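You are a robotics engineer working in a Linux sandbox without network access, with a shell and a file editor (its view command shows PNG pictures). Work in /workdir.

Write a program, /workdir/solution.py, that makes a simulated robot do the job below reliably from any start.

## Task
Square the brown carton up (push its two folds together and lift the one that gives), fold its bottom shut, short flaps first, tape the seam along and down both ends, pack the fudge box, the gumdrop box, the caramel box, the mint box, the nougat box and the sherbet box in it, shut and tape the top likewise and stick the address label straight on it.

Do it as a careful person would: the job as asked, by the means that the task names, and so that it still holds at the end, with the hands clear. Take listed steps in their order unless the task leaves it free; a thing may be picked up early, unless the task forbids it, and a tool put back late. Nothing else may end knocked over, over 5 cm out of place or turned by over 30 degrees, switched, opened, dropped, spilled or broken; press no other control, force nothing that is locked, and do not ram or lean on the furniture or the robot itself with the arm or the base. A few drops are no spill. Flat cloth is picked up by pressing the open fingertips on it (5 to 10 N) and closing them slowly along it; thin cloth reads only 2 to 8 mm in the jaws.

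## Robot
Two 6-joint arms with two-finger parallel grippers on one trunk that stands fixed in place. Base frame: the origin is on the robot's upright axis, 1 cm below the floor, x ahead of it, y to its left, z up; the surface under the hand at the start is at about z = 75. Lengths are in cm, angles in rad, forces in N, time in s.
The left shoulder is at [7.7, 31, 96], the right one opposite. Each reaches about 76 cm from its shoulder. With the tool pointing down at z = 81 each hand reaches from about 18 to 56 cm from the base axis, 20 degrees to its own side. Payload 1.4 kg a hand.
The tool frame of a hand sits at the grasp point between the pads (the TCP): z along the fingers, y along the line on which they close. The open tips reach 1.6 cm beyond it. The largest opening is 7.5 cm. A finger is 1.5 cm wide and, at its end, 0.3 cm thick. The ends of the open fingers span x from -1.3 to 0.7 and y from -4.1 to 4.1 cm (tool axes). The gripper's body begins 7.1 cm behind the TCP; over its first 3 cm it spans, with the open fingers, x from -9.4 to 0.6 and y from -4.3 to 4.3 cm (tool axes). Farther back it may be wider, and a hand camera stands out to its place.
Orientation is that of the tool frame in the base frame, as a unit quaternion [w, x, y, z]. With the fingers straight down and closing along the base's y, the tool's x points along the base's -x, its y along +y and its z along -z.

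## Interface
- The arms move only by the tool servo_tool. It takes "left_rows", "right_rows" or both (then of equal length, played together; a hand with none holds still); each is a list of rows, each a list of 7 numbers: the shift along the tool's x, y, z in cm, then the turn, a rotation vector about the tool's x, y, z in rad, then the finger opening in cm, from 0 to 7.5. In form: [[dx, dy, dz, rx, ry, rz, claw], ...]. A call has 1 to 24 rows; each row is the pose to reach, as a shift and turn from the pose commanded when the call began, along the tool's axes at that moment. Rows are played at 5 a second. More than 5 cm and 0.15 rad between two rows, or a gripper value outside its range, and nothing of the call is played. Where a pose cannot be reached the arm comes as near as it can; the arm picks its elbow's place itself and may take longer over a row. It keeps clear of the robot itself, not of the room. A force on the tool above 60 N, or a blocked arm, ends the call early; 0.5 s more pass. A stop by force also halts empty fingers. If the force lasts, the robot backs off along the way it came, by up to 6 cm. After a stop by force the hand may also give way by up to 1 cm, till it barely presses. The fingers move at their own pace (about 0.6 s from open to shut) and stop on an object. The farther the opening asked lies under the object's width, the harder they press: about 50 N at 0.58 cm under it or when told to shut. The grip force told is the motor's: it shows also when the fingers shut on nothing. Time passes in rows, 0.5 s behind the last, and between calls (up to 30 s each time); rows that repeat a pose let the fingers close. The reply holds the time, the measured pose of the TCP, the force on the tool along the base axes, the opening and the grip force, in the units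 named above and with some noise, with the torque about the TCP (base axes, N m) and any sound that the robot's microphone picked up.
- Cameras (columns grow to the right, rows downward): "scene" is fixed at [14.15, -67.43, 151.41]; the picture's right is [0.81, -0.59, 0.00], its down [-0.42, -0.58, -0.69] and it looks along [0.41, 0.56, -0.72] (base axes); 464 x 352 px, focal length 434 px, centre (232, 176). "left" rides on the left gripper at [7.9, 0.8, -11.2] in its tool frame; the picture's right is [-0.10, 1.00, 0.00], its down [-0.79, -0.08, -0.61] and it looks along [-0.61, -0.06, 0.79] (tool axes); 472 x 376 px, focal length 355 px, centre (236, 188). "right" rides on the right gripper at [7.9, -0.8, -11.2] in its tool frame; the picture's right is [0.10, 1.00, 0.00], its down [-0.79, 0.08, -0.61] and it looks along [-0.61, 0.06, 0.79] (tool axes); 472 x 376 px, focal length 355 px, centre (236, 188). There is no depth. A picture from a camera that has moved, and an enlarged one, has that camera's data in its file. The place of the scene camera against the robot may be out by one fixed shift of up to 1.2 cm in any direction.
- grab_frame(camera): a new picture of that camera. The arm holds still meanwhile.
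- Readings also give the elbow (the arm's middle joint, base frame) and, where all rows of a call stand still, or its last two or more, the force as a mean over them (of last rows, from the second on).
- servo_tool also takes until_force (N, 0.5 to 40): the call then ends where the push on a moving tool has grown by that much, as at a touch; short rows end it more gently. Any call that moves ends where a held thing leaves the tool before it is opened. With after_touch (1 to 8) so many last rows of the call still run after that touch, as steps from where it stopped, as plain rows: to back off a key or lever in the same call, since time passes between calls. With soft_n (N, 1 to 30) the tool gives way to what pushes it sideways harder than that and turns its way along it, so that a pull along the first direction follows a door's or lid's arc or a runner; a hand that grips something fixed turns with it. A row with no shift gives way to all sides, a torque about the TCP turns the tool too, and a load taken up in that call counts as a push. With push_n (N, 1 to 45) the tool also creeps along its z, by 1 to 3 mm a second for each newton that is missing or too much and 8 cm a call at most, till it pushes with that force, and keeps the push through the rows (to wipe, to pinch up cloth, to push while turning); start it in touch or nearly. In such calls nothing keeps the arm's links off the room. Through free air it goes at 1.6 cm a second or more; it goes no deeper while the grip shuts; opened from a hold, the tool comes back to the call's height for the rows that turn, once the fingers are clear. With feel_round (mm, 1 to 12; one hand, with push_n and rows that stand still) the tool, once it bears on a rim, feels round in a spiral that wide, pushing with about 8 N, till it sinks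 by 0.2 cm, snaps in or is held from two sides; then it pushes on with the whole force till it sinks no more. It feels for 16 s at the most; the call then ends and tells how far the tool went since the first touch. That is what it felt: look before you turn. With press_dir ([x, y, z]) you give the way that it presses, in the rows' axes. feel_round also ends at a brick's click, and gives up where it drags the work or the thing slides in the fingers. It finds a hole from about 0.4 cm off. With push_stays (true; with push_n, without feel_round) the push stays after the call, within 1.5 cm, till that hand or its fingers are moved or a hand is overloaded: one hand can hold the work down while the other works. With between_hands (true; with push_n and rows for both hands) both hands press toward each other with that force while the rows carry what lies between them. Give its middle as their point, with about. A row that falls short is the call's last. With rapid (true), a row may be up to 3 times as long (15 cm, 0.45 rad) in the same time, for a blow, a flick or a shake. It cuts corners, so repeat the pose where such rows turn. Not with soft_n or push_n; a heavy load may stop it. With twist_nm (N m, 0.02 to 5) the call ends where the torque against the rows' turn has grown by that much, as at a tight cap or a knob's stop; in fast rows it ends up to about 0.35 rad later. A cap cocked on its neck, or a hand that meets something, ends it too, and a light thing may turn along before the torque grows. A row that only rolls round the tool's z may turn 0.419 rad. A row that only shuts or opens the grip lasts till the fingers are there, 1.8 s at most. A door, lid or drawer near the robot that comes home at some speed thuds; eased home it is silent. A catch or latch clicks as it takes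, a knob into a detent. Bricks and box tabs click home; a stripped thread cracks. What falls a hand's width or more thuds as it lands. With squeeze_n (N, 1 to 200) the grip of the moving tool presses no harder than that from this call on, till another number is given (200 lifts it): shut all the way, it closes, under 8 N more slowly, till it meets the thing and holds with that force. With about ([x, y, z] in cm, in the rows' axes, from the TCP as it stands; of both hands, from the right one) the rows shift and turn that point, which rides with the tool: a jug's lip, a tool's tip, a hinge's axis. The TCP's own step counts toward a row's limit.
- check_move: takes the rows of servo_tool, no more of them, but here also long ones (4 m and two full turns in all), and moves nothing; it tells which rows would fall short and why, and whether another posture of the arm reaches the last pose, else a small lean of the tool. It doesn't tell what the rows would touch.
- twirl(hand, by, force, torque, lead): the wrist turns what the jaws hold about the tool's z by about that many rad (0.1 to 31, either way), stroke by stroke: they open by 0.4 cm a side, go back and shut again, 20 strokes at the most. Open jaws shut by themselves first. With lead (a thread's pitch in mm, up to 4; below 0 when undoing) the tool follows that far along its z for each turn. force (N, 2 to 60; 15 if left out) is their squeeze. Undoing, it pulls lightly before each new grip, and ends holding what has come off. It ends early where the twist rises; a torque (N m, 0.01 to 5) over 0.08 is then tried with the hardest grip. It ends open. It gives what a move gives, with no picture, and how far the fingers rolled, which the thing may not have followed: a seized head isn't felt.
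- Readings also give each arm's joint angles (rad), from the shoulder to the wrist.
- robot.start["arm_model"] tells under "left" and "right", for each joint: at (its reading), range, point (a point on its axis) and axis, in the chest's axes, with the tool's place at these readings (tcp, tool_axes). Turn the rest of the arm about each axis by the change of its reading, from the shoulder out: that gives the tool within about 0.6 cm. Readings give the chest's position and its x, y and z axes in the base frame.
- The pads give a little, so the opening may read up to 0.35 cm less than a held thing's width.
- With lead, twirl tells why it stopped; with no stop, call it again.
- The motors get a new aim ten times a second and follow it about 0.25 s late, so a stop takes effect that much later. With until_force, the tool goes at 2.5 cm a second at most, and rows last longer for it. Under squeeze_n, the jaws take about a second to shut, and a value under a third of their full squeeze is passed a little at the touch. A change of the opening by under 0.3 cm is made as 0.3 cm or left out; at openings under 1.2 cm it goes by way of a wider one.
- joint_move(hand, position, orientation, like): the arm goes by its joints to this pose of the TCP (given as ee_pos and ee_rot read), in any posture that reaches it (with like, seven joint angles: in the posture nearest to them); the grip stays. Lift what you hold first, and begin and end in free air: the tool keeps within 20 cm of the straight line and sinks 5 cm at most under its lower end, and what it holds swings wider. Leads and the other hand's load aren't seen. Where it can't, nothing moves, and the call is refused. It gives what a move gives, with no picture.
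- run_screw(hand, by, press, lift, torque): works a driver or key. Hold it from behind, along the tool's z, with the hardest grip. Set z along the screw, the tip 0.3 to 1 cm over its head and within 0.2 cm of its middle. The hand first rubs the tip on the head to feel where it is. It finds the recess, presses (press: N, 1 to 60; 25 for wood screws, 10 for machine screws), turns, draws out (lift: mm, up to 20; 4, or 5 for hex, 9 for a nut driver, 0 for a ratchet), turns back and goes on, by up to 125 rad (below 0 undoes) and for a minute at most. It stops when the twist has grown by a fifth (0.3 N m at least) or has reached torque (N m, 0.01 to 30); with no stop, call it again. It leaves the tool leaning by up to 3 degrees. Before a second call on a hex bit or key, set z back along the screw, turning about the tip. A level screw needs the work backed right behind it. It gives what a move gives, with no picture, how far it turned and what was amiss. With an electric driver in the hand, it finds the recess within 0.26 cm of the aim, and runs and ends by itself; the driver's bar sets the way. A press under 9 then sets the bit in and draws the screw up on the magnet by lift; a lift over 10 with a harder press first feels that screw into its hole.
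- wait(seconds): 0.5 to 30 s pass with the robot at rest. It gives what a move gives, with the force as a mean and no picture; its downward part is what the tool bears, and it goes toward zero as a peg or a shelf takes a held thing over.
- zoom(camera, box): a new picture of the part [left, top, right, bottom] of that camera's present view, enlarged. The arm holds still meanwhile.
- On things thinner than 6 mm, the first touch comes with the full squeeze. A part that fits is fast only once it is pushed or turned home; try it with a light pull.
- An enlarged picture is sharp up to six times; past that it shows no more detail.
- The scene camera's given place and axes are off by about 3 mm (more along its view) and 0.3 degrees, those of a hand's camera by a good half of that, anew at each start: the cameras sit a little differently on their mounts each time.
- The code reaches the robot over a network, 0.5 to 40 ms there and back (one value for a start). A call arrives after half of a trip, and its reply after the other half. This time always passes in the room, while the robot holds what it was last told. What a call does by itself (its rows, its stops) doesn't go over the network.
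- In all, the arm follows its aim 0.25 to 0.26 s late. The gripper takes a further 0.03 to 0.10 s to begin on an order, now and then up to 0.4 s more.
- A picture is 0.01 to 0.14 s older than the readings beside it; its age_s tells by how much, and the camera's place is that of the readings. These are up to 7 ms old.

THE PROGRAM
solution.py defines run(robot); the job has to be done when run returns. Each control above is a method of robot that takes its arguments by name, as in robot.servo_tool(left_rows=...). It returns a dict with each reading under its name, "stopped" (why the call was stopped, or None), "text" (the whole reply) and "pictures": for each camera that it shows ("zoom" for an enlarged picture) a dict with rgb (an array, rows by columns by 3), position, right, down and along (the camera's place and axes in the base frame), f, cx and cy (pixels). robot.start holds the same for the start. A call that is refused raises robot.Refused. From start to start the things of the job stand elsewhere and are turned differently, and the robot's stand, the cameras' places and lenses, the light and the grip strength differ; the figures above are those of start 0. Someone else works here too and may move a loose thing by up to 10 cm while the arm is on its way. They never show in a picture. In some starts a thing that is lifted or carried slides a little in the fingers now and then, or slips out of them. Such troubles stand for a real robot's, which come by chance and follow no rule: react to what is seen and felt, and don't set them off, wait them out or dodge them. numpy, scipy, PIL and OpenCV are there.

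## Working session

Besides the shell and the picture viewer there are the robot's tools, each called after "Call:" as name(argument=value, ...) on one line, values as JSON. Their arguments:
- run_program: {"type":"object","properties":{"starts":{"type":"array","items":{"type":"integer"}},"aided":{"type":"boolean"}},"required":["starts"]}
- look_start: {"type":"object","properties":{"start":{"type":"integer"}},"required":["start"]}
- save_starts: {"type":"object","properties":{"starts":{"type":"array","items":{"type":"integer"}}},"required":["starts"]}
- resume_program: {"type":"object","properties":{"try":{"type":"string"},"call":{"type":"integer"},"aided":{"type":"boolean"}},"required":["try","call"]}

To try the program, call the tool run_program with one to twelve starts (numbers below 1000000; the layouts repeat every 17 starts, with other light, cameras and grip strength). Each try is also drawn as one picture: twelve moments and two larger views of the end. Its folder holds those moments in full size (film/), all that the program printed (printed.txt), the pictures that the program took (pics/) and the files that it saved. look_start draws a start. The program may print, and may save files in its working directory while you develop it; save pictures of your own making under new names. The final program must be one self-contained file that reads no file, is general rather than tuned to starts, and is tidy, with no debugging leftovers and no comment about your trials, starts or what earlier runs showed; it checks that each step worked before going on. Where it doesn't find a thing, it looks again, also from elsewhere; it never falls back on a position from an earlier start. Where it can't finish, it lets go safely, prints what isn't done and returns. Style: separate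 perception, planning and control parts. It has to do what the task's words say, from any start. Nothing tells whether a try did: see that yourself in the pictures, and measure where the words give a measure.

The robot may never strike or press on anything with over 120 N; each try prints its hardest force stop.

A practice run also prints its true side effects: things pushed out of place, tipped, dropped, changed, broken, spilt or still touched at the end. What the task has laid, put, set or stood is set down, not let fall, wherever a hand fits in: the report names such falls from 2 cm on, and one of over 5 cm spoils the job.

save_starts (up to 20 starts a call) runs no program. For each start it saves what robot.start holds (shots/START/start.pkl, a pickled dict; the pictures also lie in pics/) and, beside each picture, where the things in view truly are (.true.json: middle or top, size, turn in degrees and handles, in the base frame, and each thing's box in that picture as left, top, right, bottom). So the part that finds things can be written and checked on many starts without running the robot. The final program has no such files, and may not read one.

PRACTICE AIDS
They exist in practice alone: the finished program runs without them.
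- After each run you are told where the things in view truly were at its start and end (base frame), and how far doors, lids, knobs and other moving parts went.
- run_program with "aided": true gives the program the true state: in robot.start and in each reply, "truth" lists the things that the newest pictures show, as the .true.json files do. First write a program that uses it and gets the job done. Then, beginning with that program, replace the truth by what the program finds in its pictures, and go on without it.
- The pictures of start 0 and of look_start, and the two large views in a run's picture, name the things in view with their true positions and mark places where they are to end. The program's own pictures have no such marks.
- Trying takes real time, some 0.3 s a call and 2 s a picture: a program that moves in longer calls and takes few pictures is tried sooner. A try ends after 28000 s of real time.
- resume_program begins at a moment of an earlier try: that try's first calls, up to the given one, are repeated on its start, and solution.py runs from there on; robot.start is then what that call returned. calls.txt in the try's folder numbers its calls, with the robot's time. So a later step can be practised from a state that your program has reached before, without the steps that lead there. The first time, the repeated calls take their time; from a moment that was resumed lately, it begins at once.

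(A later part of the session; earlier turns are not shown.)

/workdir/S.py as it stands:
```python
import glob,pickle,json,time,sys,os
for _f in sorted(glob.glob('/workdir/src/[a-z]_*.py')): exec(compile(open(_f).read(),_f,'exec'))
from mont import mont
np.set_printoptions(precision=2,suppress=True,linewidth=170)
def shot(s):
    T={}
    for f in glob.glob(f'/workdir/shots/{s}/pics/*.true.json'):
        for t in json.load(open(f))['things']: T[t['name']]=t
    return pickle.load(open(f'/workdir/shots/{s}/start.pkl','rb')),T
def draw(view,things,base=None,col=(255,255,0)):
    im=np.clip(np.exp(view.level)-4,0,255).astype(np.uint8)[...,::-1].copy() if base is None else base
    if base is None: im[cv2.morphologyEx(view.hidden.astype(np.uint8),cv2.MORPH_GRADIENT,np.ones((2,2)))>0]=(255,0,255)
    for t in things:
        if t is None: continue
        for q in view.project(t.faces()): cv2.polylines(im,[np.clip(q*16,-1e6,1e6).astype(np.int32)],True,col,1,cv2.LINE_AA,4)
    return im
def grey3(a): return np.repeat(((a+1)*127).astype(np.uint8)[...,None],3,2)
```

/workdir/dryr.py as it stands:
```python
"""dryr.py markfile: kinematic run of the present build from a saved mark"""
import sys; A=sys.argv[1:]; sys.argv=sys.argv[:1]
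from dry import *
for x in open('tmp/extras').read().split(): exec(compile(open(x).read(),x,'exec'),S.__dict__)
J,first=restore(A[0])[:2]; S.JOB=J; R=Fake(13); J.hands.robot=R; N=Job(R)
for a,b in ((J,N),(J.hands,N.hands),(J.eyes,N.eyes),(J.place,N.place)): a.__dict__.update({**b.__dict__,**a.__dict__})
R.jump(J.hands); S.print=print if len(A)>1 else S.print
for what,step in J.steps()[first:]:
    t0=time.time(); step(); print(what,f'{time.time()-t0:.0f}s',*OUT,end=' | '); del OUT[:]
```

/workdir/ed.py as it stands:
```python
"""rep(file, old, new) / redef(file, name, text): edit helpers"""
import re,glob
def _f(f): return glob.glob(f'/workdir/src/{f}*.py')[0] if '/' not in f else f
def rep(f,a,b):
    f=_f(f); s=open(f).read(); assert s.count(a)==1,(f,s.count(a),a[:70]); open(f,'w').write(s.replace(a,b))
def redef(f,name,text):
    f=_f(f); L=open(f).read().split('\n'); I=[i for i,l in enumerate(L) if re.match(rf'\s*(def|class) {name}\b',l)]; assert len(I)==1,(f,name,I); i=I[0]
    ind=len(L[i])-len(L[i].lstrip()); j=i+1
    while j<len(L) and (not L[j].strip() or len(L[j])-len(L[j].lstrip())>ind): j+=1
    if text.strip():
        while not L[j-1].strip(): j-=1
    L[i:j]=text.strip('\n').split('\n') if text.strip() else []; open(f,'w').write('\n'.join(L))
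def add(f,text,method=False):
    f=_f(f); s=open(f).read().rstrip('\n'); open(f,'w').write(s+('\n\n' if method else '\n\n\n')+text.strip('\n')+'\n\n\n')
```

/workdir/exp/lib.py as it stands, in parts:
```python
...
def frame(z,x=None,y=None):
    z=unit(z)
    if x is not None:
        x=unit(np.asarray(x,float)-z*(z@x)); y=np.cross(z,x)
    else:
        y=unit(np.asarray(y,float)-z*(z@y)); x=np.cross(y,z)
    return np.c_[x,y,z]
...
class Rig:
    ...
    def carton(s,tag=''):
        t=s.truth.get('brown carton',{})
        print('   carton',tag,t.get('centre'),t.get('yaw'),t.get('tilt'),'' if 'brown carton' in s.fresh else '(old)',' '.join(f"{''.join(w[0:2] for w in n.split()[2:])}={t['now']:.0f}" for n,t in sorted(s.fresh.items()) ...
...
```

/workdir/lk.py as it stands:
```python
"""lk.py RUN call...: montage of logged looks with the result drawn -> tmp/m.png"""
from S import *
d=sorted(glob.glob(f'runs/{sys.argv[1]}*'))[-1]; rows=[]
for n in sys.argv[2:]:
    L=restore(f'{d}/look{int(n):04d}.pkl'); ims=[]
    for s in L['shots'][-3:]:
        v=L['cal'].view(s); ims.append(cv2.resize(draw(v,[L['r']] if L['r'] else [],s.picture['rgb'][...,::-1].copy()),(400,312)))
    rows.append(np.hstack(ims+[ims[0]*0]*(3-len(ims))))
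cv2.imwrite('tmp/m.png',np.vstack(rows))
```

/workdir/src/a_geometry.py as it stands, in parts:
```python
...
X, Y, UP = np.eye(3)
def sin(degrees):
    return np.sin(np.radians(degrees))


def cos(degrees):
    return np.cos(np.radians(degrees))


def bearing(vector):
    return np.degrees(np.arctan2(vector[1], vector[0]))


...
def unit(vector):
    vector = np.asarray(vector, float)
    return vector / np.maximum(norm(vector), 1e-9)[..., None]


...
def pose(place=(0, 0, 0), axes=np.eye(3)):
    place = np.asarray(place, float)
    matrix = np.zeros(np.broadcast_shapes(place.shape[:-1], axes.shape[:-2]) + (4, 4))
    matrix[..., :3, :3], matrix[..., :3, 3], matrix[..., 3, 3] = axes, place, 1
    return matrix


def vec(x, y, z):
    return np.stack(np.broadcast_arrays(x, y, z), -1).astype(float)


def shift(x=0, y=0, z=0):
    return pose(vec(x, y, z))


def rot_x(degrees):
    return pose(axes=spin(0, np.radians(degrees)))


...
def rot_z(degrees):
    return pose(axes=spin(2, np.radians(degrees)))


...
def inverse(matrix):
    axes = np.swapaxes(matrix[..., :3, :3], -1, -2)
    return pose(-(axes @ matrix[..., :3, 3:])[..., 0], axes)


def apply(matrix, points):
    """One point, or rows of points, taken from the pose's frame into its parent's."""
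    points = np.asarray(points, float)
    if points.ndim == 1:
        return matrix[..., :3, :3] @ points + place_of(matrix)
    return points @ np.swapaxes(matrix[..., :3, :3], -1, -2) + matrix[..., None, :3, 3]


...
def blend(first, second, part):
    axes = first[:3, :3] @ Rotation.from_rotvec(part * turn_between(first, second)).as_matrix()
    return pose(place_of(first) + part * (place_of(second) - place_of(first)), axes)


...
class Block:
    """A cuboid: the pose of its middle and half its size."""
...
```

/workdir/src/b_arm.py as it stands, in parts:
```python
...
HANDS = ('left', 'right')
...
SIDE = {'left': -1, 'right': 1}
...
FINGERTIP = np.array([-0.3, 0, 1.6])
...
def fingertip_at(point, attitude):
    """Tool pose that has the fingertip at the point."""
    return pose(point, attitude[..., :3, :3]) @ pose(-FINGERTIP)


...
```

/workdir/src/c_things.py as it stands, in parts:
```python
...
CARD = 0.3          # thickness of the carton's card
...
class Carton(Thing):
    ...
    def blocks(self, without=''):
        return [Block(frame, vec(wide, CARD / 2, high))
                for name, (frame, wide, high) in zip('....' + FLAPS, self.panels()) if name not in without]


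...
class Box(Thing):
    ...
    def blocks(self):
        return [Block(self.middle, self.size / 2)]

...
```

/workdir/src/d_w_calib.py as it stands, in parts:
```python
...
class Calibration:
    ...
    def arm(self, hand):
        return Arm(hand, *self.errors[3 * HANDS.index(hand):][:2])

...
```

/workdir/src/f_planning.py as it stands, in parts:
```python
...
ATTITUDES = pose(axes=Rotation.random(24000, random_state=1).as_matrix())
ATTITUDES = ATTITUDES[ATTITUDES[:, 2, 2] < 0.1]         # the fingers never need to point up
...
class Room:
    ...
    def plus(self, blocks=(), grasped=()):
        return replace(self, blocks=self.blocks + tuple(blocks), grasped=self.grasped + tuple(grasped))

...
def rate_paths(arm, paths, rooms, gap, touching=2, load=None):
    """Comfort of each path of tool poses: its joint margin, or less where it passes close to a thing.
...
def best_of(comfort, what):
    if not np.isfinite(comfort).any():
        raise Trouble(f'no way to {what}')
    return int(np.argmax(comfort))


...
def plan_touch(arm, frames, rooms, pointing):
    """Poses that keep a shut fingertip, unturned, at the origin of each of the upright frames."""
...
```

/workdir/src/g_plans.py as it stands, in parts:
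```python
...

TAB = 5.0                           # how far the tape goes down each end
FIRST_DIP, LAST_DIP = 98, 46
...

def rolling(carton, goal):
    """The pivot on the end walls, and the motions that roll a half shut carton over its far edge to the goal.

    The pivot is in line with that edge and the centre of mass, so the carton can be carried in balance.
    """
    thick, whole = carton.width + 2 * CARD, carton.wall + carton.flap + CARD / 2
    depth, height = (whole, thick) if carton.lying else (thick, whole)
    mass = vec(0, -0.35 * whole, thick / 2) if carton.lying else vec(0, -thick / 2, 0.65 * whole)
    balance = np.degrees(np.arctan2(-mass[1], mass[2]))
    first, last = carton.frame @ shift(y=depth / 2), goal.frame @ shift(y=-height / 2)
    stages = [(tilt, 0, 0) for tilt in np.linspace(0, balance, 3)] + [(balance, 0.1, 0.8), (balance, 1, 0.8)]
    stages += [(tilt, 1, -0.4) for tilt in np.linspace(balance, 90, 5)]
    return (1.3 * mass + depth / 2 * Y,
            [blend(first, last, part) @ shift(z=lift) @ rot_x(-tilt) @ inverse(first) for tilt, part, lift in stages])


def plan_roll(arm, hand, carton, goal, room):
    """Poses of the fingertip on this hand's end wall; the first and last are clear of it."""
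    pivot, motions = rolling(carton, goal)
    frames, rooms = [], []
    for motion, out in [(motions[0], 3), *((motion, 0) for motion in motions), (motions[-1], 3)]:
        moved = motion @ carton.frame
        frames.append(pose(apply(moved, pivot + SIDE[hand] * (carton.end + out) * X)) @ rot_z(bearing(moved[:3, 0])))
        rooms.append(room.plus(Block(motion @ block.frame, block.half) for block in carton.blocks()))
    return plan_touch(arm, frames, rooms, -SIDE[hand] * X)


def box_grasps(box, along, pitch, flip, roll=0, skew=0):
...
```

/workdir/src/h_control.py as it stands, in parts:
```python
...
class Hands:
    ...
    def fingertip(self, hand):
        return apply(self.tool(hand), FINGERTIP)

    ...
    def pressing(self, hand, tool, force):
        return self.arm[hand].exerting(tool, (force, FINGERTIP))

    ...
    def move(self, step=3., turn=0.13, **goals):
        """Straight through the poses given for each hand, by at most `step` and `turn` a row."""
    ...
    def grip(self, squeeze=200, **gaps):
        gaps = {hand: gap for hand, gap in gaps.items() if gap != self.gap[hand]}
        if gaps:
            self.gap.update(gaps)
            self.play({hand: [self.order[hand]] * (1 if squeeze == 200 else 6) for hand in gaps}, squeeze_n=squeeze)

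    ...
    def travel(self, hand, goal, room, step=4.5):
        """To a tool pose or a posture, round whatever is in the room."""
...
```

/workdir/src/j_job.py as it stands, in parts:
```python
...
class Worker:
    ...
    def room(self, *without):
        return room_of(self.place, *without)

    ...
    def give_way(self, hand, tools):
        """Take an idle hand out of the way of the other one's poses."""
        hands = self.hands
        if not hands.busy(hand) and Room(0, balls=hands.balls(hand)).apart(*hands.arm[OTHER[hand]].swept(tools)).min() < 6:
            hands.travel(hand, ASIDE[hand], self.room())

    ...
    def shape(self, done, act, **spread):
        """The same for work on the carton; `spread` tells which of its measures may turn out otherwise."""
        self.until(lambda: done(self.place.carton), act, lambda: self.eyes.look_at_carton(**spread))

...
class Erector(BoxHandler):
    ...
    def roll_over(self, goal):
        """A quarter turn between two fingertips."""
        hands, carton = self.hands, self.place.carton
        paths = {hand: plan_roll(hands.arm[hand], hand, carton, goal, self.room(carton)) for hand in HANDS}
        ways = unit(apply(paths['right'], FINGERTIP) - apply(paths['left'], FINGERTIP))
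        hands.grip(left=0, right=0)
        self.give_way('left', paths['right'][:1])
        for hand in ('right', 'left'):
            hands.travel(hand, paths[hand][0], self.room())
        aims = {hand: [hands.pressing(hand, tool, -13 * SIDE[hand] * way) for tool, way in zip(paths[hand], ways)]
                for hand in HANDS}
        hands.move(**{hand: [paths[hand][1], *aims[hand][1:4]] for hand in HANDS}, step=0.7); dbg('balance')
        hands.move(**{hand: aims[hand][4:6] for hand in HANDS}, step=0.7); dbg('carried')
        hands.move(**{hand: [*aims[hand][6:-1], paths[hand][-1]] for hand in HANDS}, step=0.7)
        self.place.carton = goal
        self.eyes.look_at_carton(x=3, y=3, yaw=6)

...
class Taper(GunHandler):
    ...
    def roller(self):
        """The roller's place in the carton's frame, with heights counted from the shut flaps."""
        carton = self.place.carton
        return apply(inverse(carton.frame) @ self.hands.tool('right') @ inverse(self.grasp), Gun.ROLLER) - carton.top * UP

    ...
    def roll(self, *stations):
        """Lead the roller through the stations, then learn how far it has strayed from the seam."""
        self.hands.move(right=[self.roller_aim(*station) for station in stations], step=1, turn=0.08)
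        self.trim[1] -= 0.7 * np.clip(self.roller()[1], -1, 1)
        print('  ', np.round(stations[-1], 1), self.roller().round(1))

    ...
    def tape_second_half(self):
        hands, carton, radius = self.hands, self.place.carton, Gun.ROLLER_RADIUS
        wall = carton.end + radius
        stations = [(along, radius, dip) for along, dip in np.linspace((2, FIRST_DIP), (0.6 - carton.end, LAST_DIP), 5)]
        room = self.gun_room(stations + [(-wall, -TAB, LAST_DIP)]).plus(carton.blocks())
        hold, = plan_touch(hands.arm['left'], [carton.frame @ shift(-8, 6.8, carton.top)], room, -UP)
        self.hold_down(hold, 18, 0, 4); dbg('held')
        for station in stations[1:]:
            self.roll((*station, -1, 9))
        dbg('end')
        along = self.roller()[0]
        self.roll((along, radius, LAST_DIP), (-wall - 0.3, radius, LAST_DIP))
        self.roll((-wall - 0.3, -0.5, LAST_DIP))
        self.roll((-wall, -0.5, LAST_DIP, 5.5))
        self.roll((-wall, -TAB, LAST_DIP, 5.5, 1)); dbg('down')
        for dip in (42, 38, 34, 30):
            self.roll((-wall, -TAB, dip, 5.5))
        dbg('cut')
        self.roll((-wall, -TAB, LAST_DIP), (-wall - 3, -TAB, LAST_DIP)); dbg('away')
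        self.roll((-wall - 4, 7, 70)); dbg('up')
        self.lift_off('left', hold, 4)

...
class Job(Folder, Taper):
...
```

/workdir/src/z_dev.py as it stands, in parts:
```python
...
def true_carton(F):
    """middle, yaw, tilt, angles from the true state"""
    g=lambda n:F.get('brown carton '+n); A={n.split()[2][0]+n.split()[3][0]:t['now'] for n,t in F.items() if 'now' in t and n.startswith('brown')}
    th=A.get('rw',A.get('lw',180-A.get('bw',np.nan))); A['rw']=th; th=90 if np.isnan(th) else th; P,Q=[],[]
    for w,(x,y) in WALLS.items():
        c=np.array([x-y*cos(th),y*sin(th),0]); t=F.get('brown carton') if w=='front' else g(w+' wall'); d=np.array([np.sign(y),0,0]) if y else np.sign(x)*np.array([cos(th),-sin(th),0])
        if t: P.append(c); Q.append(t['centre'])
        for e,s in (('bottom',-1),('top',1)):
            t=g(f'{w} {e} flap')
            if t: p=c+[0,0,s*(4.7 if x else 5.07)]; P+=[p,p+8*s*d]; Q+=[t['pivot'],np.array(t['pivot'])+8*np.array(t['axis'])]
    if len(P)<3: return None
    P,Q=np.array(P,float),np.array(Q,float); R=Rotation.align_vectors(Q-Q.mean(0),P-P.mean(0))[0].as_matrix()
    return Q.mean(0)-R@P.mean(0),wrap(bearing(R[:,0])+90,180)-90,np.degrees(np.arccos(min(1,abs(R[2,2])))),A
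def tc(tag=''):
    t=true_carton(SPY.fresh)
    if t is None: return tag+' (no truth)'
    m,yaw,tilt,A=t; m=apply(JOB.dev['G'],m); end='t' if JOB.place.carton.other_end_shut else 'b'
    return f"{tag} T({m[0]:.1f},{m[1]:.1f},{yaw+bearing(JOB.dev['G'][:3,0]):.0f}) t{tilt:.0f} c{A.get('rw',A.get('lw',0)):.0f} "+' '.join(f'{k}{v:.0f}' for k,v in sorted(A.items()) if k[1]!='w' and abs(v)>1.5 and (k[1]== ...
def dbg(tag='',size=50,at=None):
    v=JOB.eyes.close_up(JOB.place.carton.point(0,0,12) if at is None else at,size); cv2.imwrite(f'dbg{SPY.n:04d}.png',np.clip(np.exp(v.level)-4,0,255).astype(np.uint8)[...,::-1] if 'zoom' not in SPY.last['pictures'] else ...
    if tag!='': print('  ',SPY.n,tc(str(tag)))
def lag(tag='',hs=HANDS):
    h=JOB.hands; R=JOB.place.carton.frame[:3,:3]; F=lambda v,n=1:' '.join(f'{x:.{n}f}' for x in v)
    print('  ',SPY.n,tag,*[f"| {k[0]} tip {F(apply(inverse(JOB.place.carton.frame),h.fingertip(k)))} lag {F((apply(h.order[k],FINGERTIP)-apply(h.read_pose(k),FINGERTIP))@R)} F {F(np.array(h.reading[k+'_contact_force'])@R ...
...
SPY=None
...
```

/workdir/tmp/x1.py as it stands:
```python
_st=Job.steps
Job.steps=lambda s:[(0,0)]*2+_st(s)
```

View /workdir/tmp/m.png

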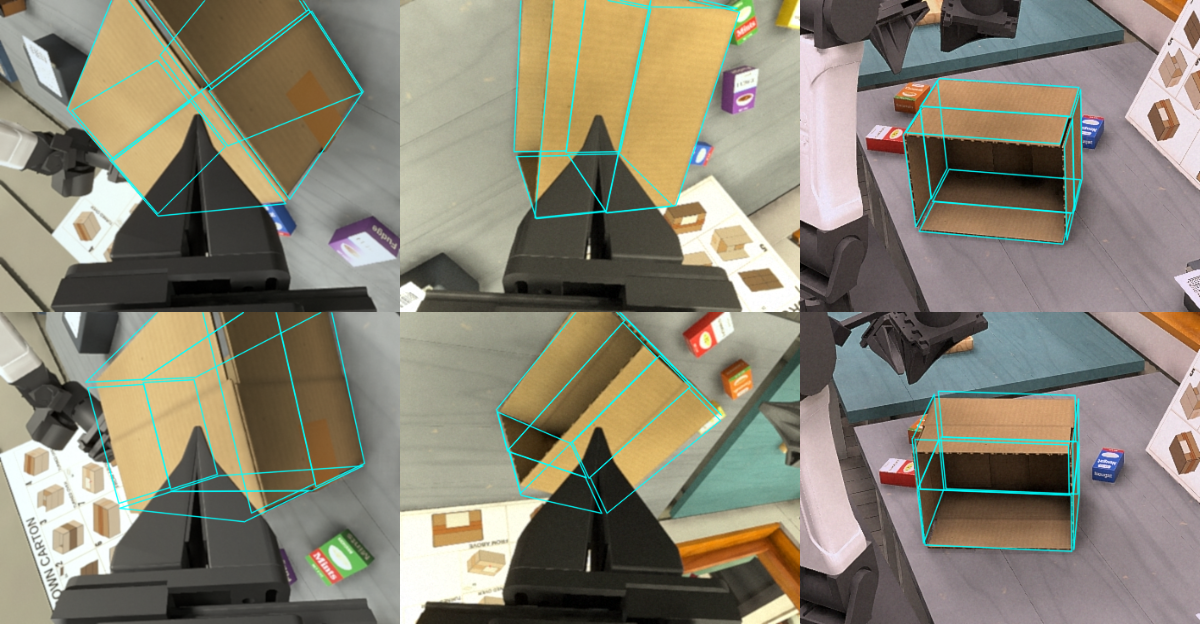

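```bash
cd /workdir && export PYTHONPATH=$PYTHONPATH:. OMP_NUM_THREADS=1 OPENBLAS_NUM_THREADS=1
cat > tmp/e1.py <<'EOF'
from ed import *
redef('g_','rolling','''def rolling(carton, goal):
    """The pivot on the end walls, and the motions that roll a half shut carton over its far edge to the goal.

    Hanging from this pivot, the carton would swing past the point where it tips.
    """
    thick, whole = carton.width + 2 * CARD, carton.wall + carton.flap + CARD / 2
    depth, height = (whole, thick) if carton.lying else (thick, whole)
    first, last = carton.frame @ shift(y=depth / 2), goal.frame @ shift(y=-height / 2)
    stages = [(0, 0, 0), (12, 0, 0), (12, 1, 0), *((tilt, 1, -0.6) for tilt in (28, 44, 60, 75, 90))]
    return (vec(0, 1, 8.5) if carton.lying else vec(0, -5.4, 14.3),
            [blend(first, last, part) @ shift(z=lift) @ rot_x(-tilt) @ inverse(first) for tilt, part, lift in stages])
''')
rep('j_','''        hands.move(**{hand: [paths[hand][1], *aims[hand][1:4]] for hand in HANDS}, step=0.7); dbg('balance')
        hands.move(**{hand: aims[hand][4:6] for hand in HANDS}, step=0.7); dbg('carried')
        hands.move(**{hand: [*aims[hand][6:-1], paths[hand][-1]] for hand in HANDS}, step=0.7)
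''','''        hands.move(**{hand: [paths[hand][1], aims[hand][1]] for hand in HANDS}, step=0.7); dbg('sq'); lag()
        hands.move(**{hand: aims[hand][2:4] for hand in HANDS}, step=0.7); dbg('carried'); lag()
        hands.move(**{hand: aims[hand][4:7] for hand in HANDS}, step=0.7); dbg('60'); lag()
        hands.move(**{hand: [*aims[hand][7:-1], paths[hand][-1]] for hand in HANDS}, step=0.7)
''')
rep('g_','TAB = 5.0 ','TAB = 5.7 ')
rep('j_','0.7 * np.clip(self.roller()[1], -1, 1)','0.5 * np.clip(self.roller()[1], -0.6, 0.6)')
rep('j_','''        along = self.roller()[0]
        self.roll((along, radius, LAST_DIP), (-wall - 0.3, radius, LAST_DIP))
        self.roll((-wall - 0.3, -0.5, LAST_DIP))
        self.roll((-wall, -0.5, LAST_DIP, 5.5))
        self.roll((-wall, -TAB, LAST_DIP, 5.5, 1)); dbg('down')
        for dip in (42, 38, 34, 30):
            self.roll((-wall, -TAB, dip, 5.5))
        dbg('cut')
        self.roll((-wall, -TAB, LAST_DIP), (-wall - 3, -TAB, LAST_DIP)); dbg('away')
        self.roll((-wall - 4, 7, 70)); dbg('up')
''','''        along, _, top = self.roller() - radius * UP
        self.roll((along, radius, LAST_DIP), (-wall - 0.5, radius, LAST_DIP))
        self.roll((-wall - 0.5, top - 1.7, LAST_DIP))
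        self.roll((-wall, top - 1.7, LAST_DIP, 5.5, 0.5))
        self.roll((-wall, top - TAB, LAST_DIP, 5.5, 1)); dbg('down')
        self.roll((-wall, top - TAB, LAST_DIP), (-wall - 2, top - TAB, LAST_DIP))
        for dip in (54,62,70): self.roll((-wall - 2, top - TAB, dip))
        dbg('away')
        for up in (-2,1,4,7): self.roll((-wall - 4, up, 70))
        dbg('up')
''')
EOF
python3 tmp/e1.py; ./build tmp/x1.py; python3 dryr.py runs/061_start13/mark11.pkl
```

```text
tape 2 1s | gun away 0s | lay it on its side 0s | stand it on its bottom 1s | 
```

Call:
resume_program(try="061_start13", call=346, aided=true)

```text
start 13: the program ran to its end; ended at 781 s after 67 calls; force stops 0; side effects: none; picture: runs/062_start13/film.png
truly, at the start (base frame, cm): brown carton middle [40.6, -4.5, 73.3], turned -95.0 degrees; fudge box middle [58.2, 24.9, 74.7], turned 73.0 degrees; brown carton inside top [36.2, -4.1, 81.9], turned -95.0 degrees; gumdrop box middle [30.4, 27.7, 74.4], turned 48.0 degrees; caramel box middle [35.7, 16.3, 74.6], turned -63.0 degrees; mint box middle [46.1, 28.1, 74.2], turned 93.0 degrees; nougat box middle [65.1, 12.2, 74.4], turned 136.0 degrees; sherbet box middle [58.8, -7.6, 74.5], turned -169.0 degrees; address label middle [55.5, -41.4, 80.6], turned -95.0 degrees; brown carton left bottom flap middle [32.0, -0.2, 74.0], turned to 0.0 degrees (shut 90.0, open 0.0); brown carton left wall middle [40.9, -1.0, 74.0], turned to 2.0 degrees (shut 90.0, open 0.0); brown carton front bottom flap middle [31.3, -3.7, 73.3], turned to 0.0 degrees (shut 90.0, open 0.0); brown carton back bottom flap middle [29.8, -20.6, 74.2], turned to 0.0 degrees (shut 90.0, open 0.0); brown carton left top flap middle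 [49.9, -1.7, 74.0], turned to 0.0 degrees (shut 90.0, open 0.0); brown carton right bottom flap middle [29.9, -24.1, 73.6], turned to -0.0 degrees (shut 90.0, open 0.0); brown carton back wall middle [39.2, -21.4, 74.2], turned to 178.0 degrees (shut 90.0, open 0.0)
truly, at the end (base frame, cm): brown carton middle [43.8, 10.3, 78.3], turned -36.0 degrees; fudge box middle [58.2, 24.9, 74.7], turned 73.0 degrees; brown carton inside top [38.7, 3.3, 73.9], turned -36.0 degrees; gumdrop box middle [30.4, 27.7, 74.4], turned 48.0 degrees; caramel box middle [39.7, 41.6, 74.6], turned -45.0 degrees; mint box middle [46.1, 28.1, 74.2], turned 93.0 degrees; nougat box middle [65.1, 12.2, 74.4], turned 136.0 degrees; address label middle [55.5, -41.4, 80.6], turned -95.0 degrees; brown carton left top flap middle [28.9, 10.3, 87.3], turned to -0.4 degrees (shut 90.0, open 0.0); brown carton front top flap middle [43.8, 10.3, 87.7], turned to 0.6 degrees (shut 90.0, open 0.0); brown carton left wall middle [29.0, 10.3, 78.3], turned to 88.9 degrees (shut 90.0, open 0.0); brown carton back top flap middle [33.9, -3.9, 87.7], turned to 1.0 degrees (shut 90.0, open 0.0); brown carton left bottom flap middle [32.5, 7.8, 73.7], turned to 89.9 degrees (shut 90.0, open 0.0); brown carton front bottom flap middle [41.3, 6.8, 73.3], turned to 90.0 degrees (shut 90.0, open 0.0); brown carton back wall middle [33.9, -4.0, 78.3], turned to 91.1 degrees (shut 90.0, open 0.0); brown carton right top flap middle [48.7, -3.9, 87.3], turned to 0.5 degrees (shut 90.0, open 0.0)
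truly, parts that move: brown carton left bottom flap turns from 90 (shut) to 0 (open) degrees: 0 at the start, 0 to 90.5 on the way, 89.9 at the end; brown carton left wall turns from 90 (shut) to 0 (open) degrees: 2 at the start, 2 to 89.7 on the way, 88.9 at the end; brown carton front bottom flap turns from 90 (shut) to 0 (open) degrees: 0 at the start, -1.4 to 90.3 on the way, 90 at the end; brown carton back bottom flap turns from 90 (shut) to 0 (open) degrees: 0 at the start, -8.6 to 90.3 on the way, 90.2 at the end; brown carton left top flap turns from 90 (shut) to 0 (open) degrees: 0 at the start, -0.6 to 0.1 on the way, -0.4 at the end; brown carton right bottom flap turns from 90 (shut) to 0 (open) degrees: -0 at the start, -0 to 91.4 on the way, 89.9 at the end; brown carton back wall turns from 90 (shut) to 0 (open) degrees: 178 at the start, 90.3 to 178 on the way, 91.1 at the end; brown carton back top flap turns from 90 (shut) to 0 (open) degrees: 2 at the start, 1 to 3 on the way, 1 at the end
   351 held T(42.2,-6.4,-44) t0 c89 bb90 fb90 lb90 rb91
   [-1.4  1.2 85.  -1.   9. ] [-2.2  0.1  0.9]
   [-4.9  1.2 72.  -1.   9. ] [-5.9  0.   0.9]
   [-8.3  1.2 59.  -1.   9. ] [-9.2 -0.4  0.8]
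   [-11.8   1.2  46.   -1.    9. ] [-12.2  -0.3   0.8]
   356 end T(42.2,-6.4,-44) t0 c89 bb90 fb90 lb90
   [-14.1   1.2  46. ] [-14.5   0.    0.9]
   [-14.1  -2.2  46. ] [-14.5   0.   -2. ]
   [-13.6  -2.2  46.    5.5   0.5] [-13.2  -0.5  -2.1]
   [-13.6  -6.2  46.    5.5   1. ] [-13.2  -0.5  -6.1]
   361 down T(42.2,-6.4,-44) t0 c89 bb90 fb90 lb90
   [-15.6  -6.2  46. ] [-16.    0.3  -6.5]
   [-15.6  -6.2  54. ] [-16.3   0.5  -6.5]
   [-15.6  -6.2  62. ] [-16.4   0.4  -6.4]
   [-15.6  -6.2  70. ] [-16.4   0.3  -6.4]
   366 away T(42.2,-6.4,-44) t0 c89 bb90 fb90 lb90
   [-17.6  -2.   70. ] [-18.   -0.3  -3.2]
   [-17.6   1.   70. ] [-18.1  -0.1  -0.1]
   [369] heard: snap
   [-17.6   4.   70. ] [-18.2  -0.    3.2]
   [-17.6   7.   70. ] [-18.2   0.1   6.8]
   371 up T(42.2,-6.4,-44) t0 c89 bb90 fb90 lb90
#12 tape 2 @373 1s
#13 gun away @379 0s
   384 sq T(41.8,-6.3,-45) t0 c89 fb90 lb90 rb91
   384  | l tip -12.9 -5.3 14.2 lag 4.7 -2.2 4.9 F -15 1 0 | r tip 12.2 -5.6 13.4 lag -4.7 -0.2 1.4 F 14 -0 -1
   387 carried T(32.6,-12.5,-33) t3 c89 bb90 fb90 lb90 rb91
   387  | l tip -13.7 -18.3 16.9 lag 3.2 0.2 2.6 F -14 0 -0 | r tip 11.2 -14.5 15.7 lag -4.2 -1.4 1.8 F 14 3 -3
   390 60 T(40.9,-1.0,-32) t22 c89 bb90 fb90 lb90 rb91
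   390  | l tip -16.2 -2.9 19.0 lag 3.6 -0.8 3.5 F -13 -4 0 | r tip 8.5 1.3 19.6 lag -5.2 -0.6 0.1 F 12 -1 4
  397 see(44.3,4.6,-28) c89  | T(43.8,4.0,-28) t0 c89 
#14 lay it on its  @397 1s
   402 sq T(43.3,3.7,-29) t0 c89 
   402  | l tip -12.8 0.9 8.5 lag 4.8 2.8 1.7 F -15 0 1 | r tip 12.0 0.8 7.5 lag -6.6 -0.1 1.0 F 16 2 -1
   405 carried T(31.5,-9.7,-29) t8 c89 
   405  | l tip -16.1 -16.4 11.7 lag 5.9 3.2 2.0 F -13 2 3 | r tip 8.5 -16.5 7.6 lag -4.3 0.1 2.8 F 16 1 -4
   407 60 T(36.3,-0.8,-33) t7 c89 
   407  | l tip -16.6 -5.9 9.8 lag 6.0 2.6 3.4 F -14 -0 -3 | r tip 8.2 -7.3 11.0 lag -5.4 -0.2 0.3 F 12 -4 2
  413 see(39.2,3.5,-36) c91  | T(39.0,3.2,-36) t0 c89 
#15 stand it on it @413 2s
```

```bash
cd /workdir && ./dm 062 3 0.8 6 11
```

```text
(no output)
```

View /workdir/tmp/m.png

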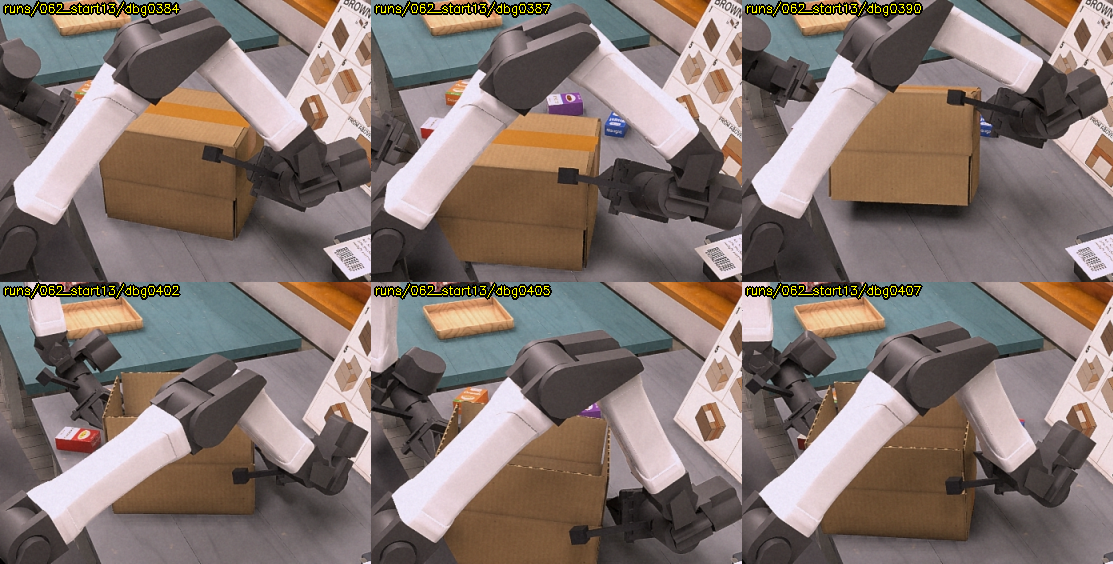

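```bash
cd /workdir && export PYTHONPATH=$PYTHONPATH:. OMP_NUM_THREADS=1 OPENBLAS_NUM_THREADS=1
cat > tmp/e1.py <<'EOF'
from ed import *
redef('g_','rolling','''def rolling(carton, goal):
    """The pivot on the end walls, and the tilts and motions that give a half shut carton a quarter turn to the goal.

    The pivot ends up just above the centre of mass, so the carton's weight helps to turn it.
    """
    thick, whole = carton.width + 2 * CARD, carton.wall + carton.flap + CARD / 2
    depth, height = (whole, thick) if carton.lying else (thick, whole)
    back, up = (8, thick / 2) if carton.lying else (thick / 2 + 1.5, whole - 6)
    first, last = carton.frame @ shift(0, depth / 2 - back, up), goal.frame @ shift(0, up - height / 2, up)
    stages = [(0, 0), *((tilt, 1.2) for tilt in (4, 25, 45, 65, 88)), (90, -0.4)]
    return vec(0, depth / 2 - back, up), [
        (tilt, blend(first, last, tilt / 90) @ shift(z=back * sin(tilt) + up * cos(tilt) - up + lift) @ rot_x(-tilt) @ inverse(first))
        for tilt, lift in stages]
''')
redef('g_','plan_roll','''def plan_roll(arm, hand, carton, goal, room):
    """Poses of the fingertip that turns this hand's end wall; the first and last are clear of it."""
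    pivot, stages = rolling(carton, goal)
    frames, rooms, rolls = [], [], []
    for (tilt, motion), out in [(stages[0], 3), *((stage, 0) for stage in stages), (stages[-1], 3)]:
        moved = motion @ carton.frame
        frames.append(pose(apply(moved, pivot + SIDE[hand] * (carton.end + out) * X)) @ rot_z(bearing(moved[:3, 0])))
        rooms.append(room.plus(Block(motion @ block.frame, block.half) for block in carton.blocks()))
        rolls.append(1.12 * SIDE[hand] * tilt)
    return plan_touch(arm, frames, rooms, -SIDE[hand] * X, rolls)
''')
redef('f_','plan_touch','''def plan_touch(arm, frames, rooms, pointing, rolls=(0,)):
    """Poses that keep a shut fingertip at the origin of each of the upright frames, only rolling about the fingers."""
    attitudes = ATTITUDES[ATTITUDES[:, :3, 2] @ unit(pointing) > 0.2]
    paths = np.array(frames) @ fingertip_at(np.zeros(3), attitudes[:, None] @ rot_z(np.array(rolls)))
    comfort = rate_paths(arm, paths, rooms, 0, 4) + 0.4 * attitudes[:, :3, 2] @ unit(pointing)
    return paths[best_of(comfort, 'put a fingertip there')]
''')
rep('j_','''        hands.move(**{hand: [paths[hand][1], aims[hand][1]] for hand in HANDS}, step=0.7); dbg('sq'); lag()
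        hands.move(**{hand: aims[hand][2:4] for hand in HANDS}, step=0.7); dbg('carried'); lag()
        hands.move(**{hand: aims[hand][4:7] for hand in HANDS}, step=0.7); dbg('60'); lag()
        hands.move(**{hand: [*aims[hand][7:-1], paths[hand][-1]] for hand in HANDS}, step=0.7)
''','''        print('  ', [(paths[hand][0][:3, 2] @ carton.frame[:3, :3]).round(2) for hand in HANDS])
        hands.move(**{hand: [paths[hand][1], *aims[hand][1:5]] for hand in HANDS}, step=0.7, turn=0.08); dbg('45')
        hands.move(**{hand: aims[hand][5:7] for hand in HANDS}, step=0.7, turn=0.08); dbg('88')
        hands.move(**{hand: [aims[hand][7], *paths[hand][7:]] for hand in HANDS}, step=0.7)
''')
rep('j_','''        self.roll((-wall, top - TAB, LAST_DIP), (-wall - 2, top - TAB, LAST_DIP))
        for dip in (54,62,70): self.roll((-wall - 2, top - TAB, dip))
        dbg('away')
        for up in (-2,1,4,7): self.roll((-wall - 4, up, 70))
        dbg('up')
''','''        for dip in (52, 58, 64): self.roll((-wall, top - TAB, dip, 5.5))
        dbg('cut')
        self.roll((-wall, top - TAB, 64), (-wall - 3, top - TAB, 64))
        self.roll((-wall - 4, 7, 70))
''')
EOF
python3 tmp/e1.py; ./build tmp/x1.py; python3 dryr.py runs/061_start13/mark11.pkl v | tail -3
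```

```text
tape 2 1s | gun away 0s |    [array([ 0.81, -0.51, -0.3 ]), array([-0.61,  0.73, -0.31])]
lay it on its side 0s |    [array([ 0.71, -0.58, -0.4 ]), array([-0.54,  0.73, -0.42])]
stand it on its bottom 1s | 
```

```bash
cd /workdir && export PYTHONPATH=$PYTHONPATH:. OMP_NUM_THREADS=1 OPENBLAS_NUM_THREADS=1 && cat > tmp/e1.py <<'EOF'
from ed import *
redef('f_','plan_touch','''def plan_touch(arm, frames, rooms, pointing, twists=(0,)):
    """Poses that keep a shut fingertip at the origin of each of the upright frames, twisting it about the way it points."""
    facing = ATTITUDES[:, :3, 2] @ unit(pointing)
    attitudes, facing = ATTITUDES[facing > 0.4], facing[facing > 0.4]
    paths = np.array(frames) @ fingertip_at(np.zeros(3), attitudes[:, None] @ rot_z(np.outer(1 / facing, twists)))
    return paths[best_of(rate_paths(arm, paths, rooms, 0, 4) + 0.6 * facing, 'put a fingertip there')]
''')
rep('g_','rolls.append(1.12 * SIDE[hand] * tilt)','twists.append(SIDE[hand] * tilt)'); rep('g_','frames, rooms, rolls =','frames, rooms, twists ='); rep('g_','* X, rolls)','* X, twists)')
EOF
python3 tmp/e1.py; ./build tmp/x1.py; python3 dryr.py runs/061_start13/mark11.pkl v | tail -3
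```

```text
tape 2 1s | gun away 0s |    [array([ 0.75, -0.46, -0.47]), array([-0.62,  0.75, -0.26])]
lay it on its side 0s |    [array([ 0.7 , -0.59, -0.4 ]), array([-0.62,  0.75, -0.26])]
stand it on its bottom 1s | 
```

Call:
resume_program(try="061_start13", call=346, aided=true)

```text
start 13: the program ran to its end; ended at 736 s after 45 calls; force stops 0; side effects: none; picture: runs/063_start13/film.png
truly, at the start (base frame, cm): brown carton middle [40.6, -4.5, 73.3], turned -95.0 degrees; fudge box middle [58.2, 24.9, 74.7], turned 73.0 degrees; brown carton inside top [36.2, -4.1, 81.9], turned -95.0 degrees; gumdrop box middle [30.4, 27.7, 74.4], turned 48.0 degrees; caramel box middle [35.7, 16.3, 74.6], turned -63.0 degrees; mint box middle [46.1, 28.1, 74.2], turned 93.0 degrees; nougat box middle [65.1, 12.2, 74.4], turned 136.0 degrees; sherbet box middle [58.8, -7.6, 74.5], turned -169.0 degrees; address label middle [55.5, -41.4, 80.6], turned -95.0 degrees; brown carton left bottom flap middle [32.0, -0.2, 74.0], turned to 0.0 degrees (shut 90.0, open 0.0); brown carton left wall middle [40.9, -1.0, 74.0], turned to 2.0 degrees (shut 90.0, open 0.0); brown carton front bottom flap middle [31.3, -3.7, 73.3], turned to 0.0 degrees (shut 90.0, open 0.0); brown carton back bottom flap middle [29.8, -20.6, 74.2], turned to 0.0 degrees (shut 90.0, open 0.0); brown carton left top flap middle [49.9, -1.7, 74.0], turned to 0.0 degrees (shut 90.0, open 0.0); brown carton right bottom flap middle [29.9, -24.1, 73.6], turned to -0.0 degrees (shut 90.0, open 0.0); brown carton back wall middle [39.2, -21.4, 74.2], turned to 178.0 degrees (shut 90.0, open 0.0)
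truly, at the end (base frame, cm): brown carton middle [34.0, 6.2, 90.6], turned -30.0 degrees; fudge box middle [58.2, 24.9, 74.7], turned 73.0 degrees; caramel box middle [39.7, 41.6, 74.6], turned -45.0 degrees; mint box middle [46.1, 28.1, 74.2], turned 93.0 degrees; nougat box middle [65.1, 12.2, 74.4], turned 136.0 degrees; sherbet box middle [49.9, 39.7, 74.5], turned -127.0 degrees; address label middle [55.5, -41.4, 80.6], turned -95.0 degrees; brown carton front bottom flap middle [36.5, 10.6, 86.3], turned to 90.0 degrees (shut 90.0, open 0.0); brown carton left bottom flap middle [29.6, 14.1, 82.0], turned to 90.0 degrees (shut 90.0, open 0.0); brown carton front top flap middle [29.3, -1.9, 90.5], turned to 1.1 degrees (shut 90.0, open 0.0); brown carton left wall middle [23.6, 12.2, 81.9], turned to 88.9 degrees (shut 90.0, open 0.0); brown carton left top flap middle [19.1, 4.4, 81.9], turned to 0.1 degrees (shut 90.0, open 0.0); brown carton back bottom flap middle [36.8, 10.4, 77.6], turned to 90.2 degrees (shut 90.0, open 0.0); brown carton right bottom flap middle [43.3, 6.3, 81.9], turned to 90.0 degrees (shut 90.0, open 0.0); brown carton right wall middle [44.7, 0.1, 81.9], turned to 88.9 degrees (shut 90.0, open 0.0); brown carton back wall middle [34.3, 6.1, 73.3], turned to 91.1 degrees (shut 90.0, open 0.0)
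truly, parts that move: brown carton left bottom flap turns from 90 (shut) to 0 (open) degrees: 0 at the start, 0 to 90.5 on the way, 90 at the end; brown carton left wall turns from 90 (shut) to 0 (open) degrees: 2 at the start, 2 to 88.9 on the way, 88.9 at the end; brown carton front bottom flap turns from 90 (shut) to 0 (open) degrees: 0 at the start, 0 to 90.1 on the way, 90 at the end; brown carton back bottom flap turns from 90 (shut) to 0 (open) degrees: 0 at the start, 0 to 90.3 on the way, 90.2 at the end; brown carton left top flap turns from 90 (shut) to 0 (open) degrees: 0 at the start, 0 to 0.1 on the way, 0.1 at the end; brown carton right bottom flap turns from 90 (shut) to 0 (open) degrees: -0 at the start, -0 to 91.1 on the way, 90 at the end; brown carton back wall turns from 90 (shut) to 0 (open) degrees: 178 at the start, 91.1 to 178 on the way, 91.1 at the end; brown carton right wall turns from 90 (shut) to 0 (open) degrees: 88.9 at the start, 88.9 to 88.9 on the way, 88.9 at the end
   351 held T(42.2,-6.4,-44) t0 c89 bb90 fb90 lb90 rb91
   [-1.4  1.2 85.  -1.   9. ] [-2.2  0.1  0.9]
   [-4.9  1.2 72.  -1.   9. ] [-6.  -0.1  0.9]
   [-8.3  1.2 59.  -1.   9. ] [-9.  -0.4  0.8]
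   [-11.8   1.2  46.   -1.    9. ] [-12.3  -0.3   0.7]
   356 end T(42.2,-6.4,-44) t0 c89 bb90 fb90 lb90 rb91
   [-14.1   1.2  46. ] [-14.4   0.1   0.9]
   [-14.1  -2.3  46. ] [-14.5   0.1  -2.1]
   [-13.6  -2.3  46.    5.5   0.5] [-13.2  -0.5  -2.2]
   [-13.6  -6.3  46.    5.5   1. ] [-13.2  -0.4  -6.2]
   361 down T(42.2,-6.4,-44) t0 c89 bb90 fb90 lb90 rb91
   [362] heard: snap
   [-13.6  -6.3  52.    5.5] [-13.3   0.   -6.7]
   [-13.6  -6.3  58.    5.5] [-13.6   0.7  -5.9]
   [-13.6  -6.3  64.    5.5] [-13.8   1.2  -5.1]
   365 cut T(42.2,-6.4,-44) t0 c89 bb90 fb90 lb90 rb91
   [-16.6  -6.3  64. ] [-16.9  -0.2  -6.6]
   [-17.6   7.   70. ] [-18.1   0.1   6.6]
#12 tape 2 @369 1s
#13 gun away @375 0s
   [array([ 0.75, -0.46, -0.47]), array([-0.62,  0.75, -0.26])]
   382 45 T(41.8,1.6,-42) t90 c89 bb90 fb90 lb90 rb90
   384 88 T(42.4,3.8,-40) t88 c89 bb90 fb90 lb90 rb90
  390 see(32.4,2.5,-29) c92  | T(34.3,6.2,-30) t90 c89 
#14 lay it on its  @390 1s
FAILED stand it on its bottom 390 Trouble('no way to put a fingertip there') best_of:1002 < plan_touch:1104 < plan_roll:1298 < roll_over:1969 < stand_on_bottom:1989
   391 end T(34.3,6.2,-30) t90 c89
```

```bash
cd /workdir && export PYTHONPATH=$PYTHONPATH:. && ./dm 063 4 0.75 4 7; cp tmp/m.png tmp/m1.png; python3 lk.py 063 390; python3 -c "
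import cv2,numpy as np
a=cv2.imread('tmp/m1.png');b=cv2.imread('tmp/m.png');b=cv2.copyMakeBorder(b,0,0,0,a.shape[1]-b.shape[1],0);cv2.imwrite('tmp/m.png',np.vstack([a,b]))"
```

```text
(no output)
```

View /workdir/tmp/m.png

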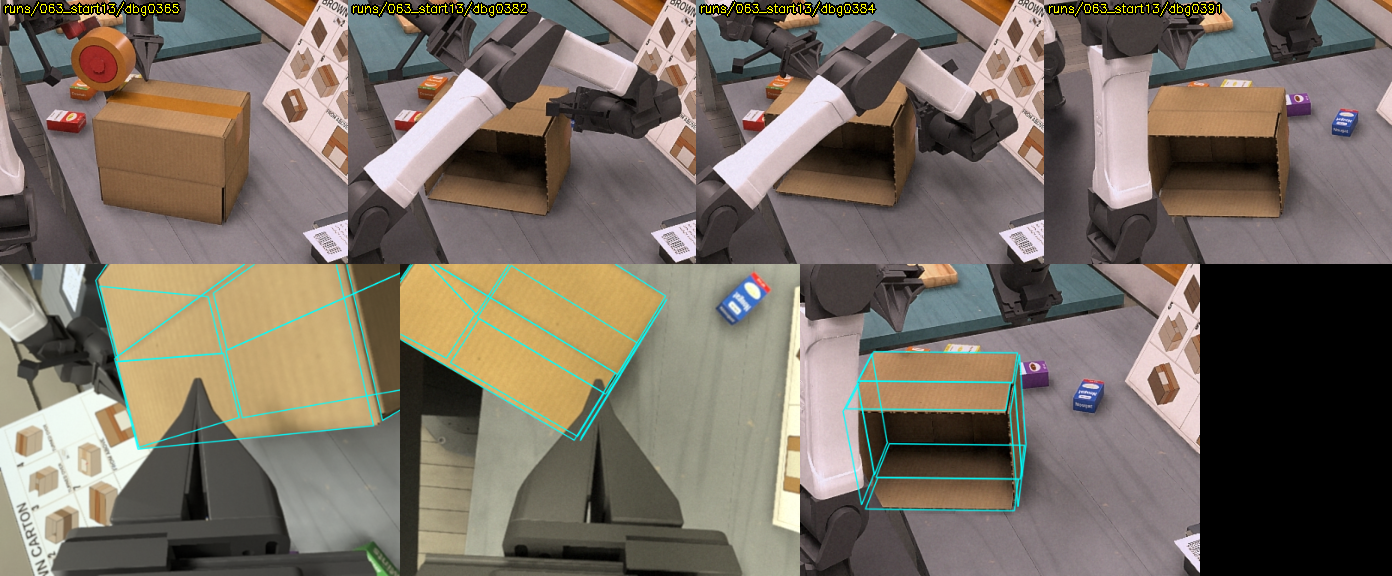

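```bash
cd /workdir && export PYTHONPATH=$PYTHONPATH:. OMP_NUM_THREADS=1 OPENBLAS_NUM_THREADS=1; cat > tmp/x2.py <<'EOF'
def tips():
    t=true_carton(SPY.fresh); h=JOB.hands
    return ' '.join(str(np.round(h.fingertip(k)-[0,0,JOB.place.table],1)) for k in HANDS)+' z%.1f'%(apply(JOB.dev['G'],t[0])[2]-JOB.place.table)+' inK '+' '.join(str(np.round(true_carton.R.T@(apply(inverse(JOB.dev['G']),h.fingertip(k))-t[0]),1)) for k in HANDS)
def _ro(self,goal):
        hands, carton = self.hands, self.place.carton
        paths = {hand: plan_roll(hands.arm[hand], hand, carton, goal, self.room(carton)) for hand in HANDS}
        ways = unit(apply(paths['right'], FINGERTIP) - apply(paths['left'], FINGERTIP))
        hands.grip(left=0, right=0)
        self.give_way('left', paths['right'][:1])
        for hand in ('right', 'left'):
            hands.travel(hand, paths[hand][0], self.room())
        aims = {hand: [hands.pressing(hand, tool, -13 * SIDE[hand] * way) for tool, way in zip(paths[hand], ways)] for hand in HANDS}
        seq={h:[paths[h][1],*aims[h][1:8],*paths[h][7:]] for h in HANDS}
        for i in range(10):
            hands.move(**{h:seq[h][i] for h in HANDS},step=.7,turn=.08); dbg(); print(i,tc()[:26],tips())
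Job.roll_over=_ro
EOF
sed -i 's/    return Q.mean(0)-R@P.mean(0),wrap/    true_carton.R=R\n    return Q.mean(0)-R@P.mean(0),wrap/' src/z_dev.py; ./build tmp/x1.py tmp/x2.py; echo '{"until":14}' > dev.json
```

```text
(no output)
```

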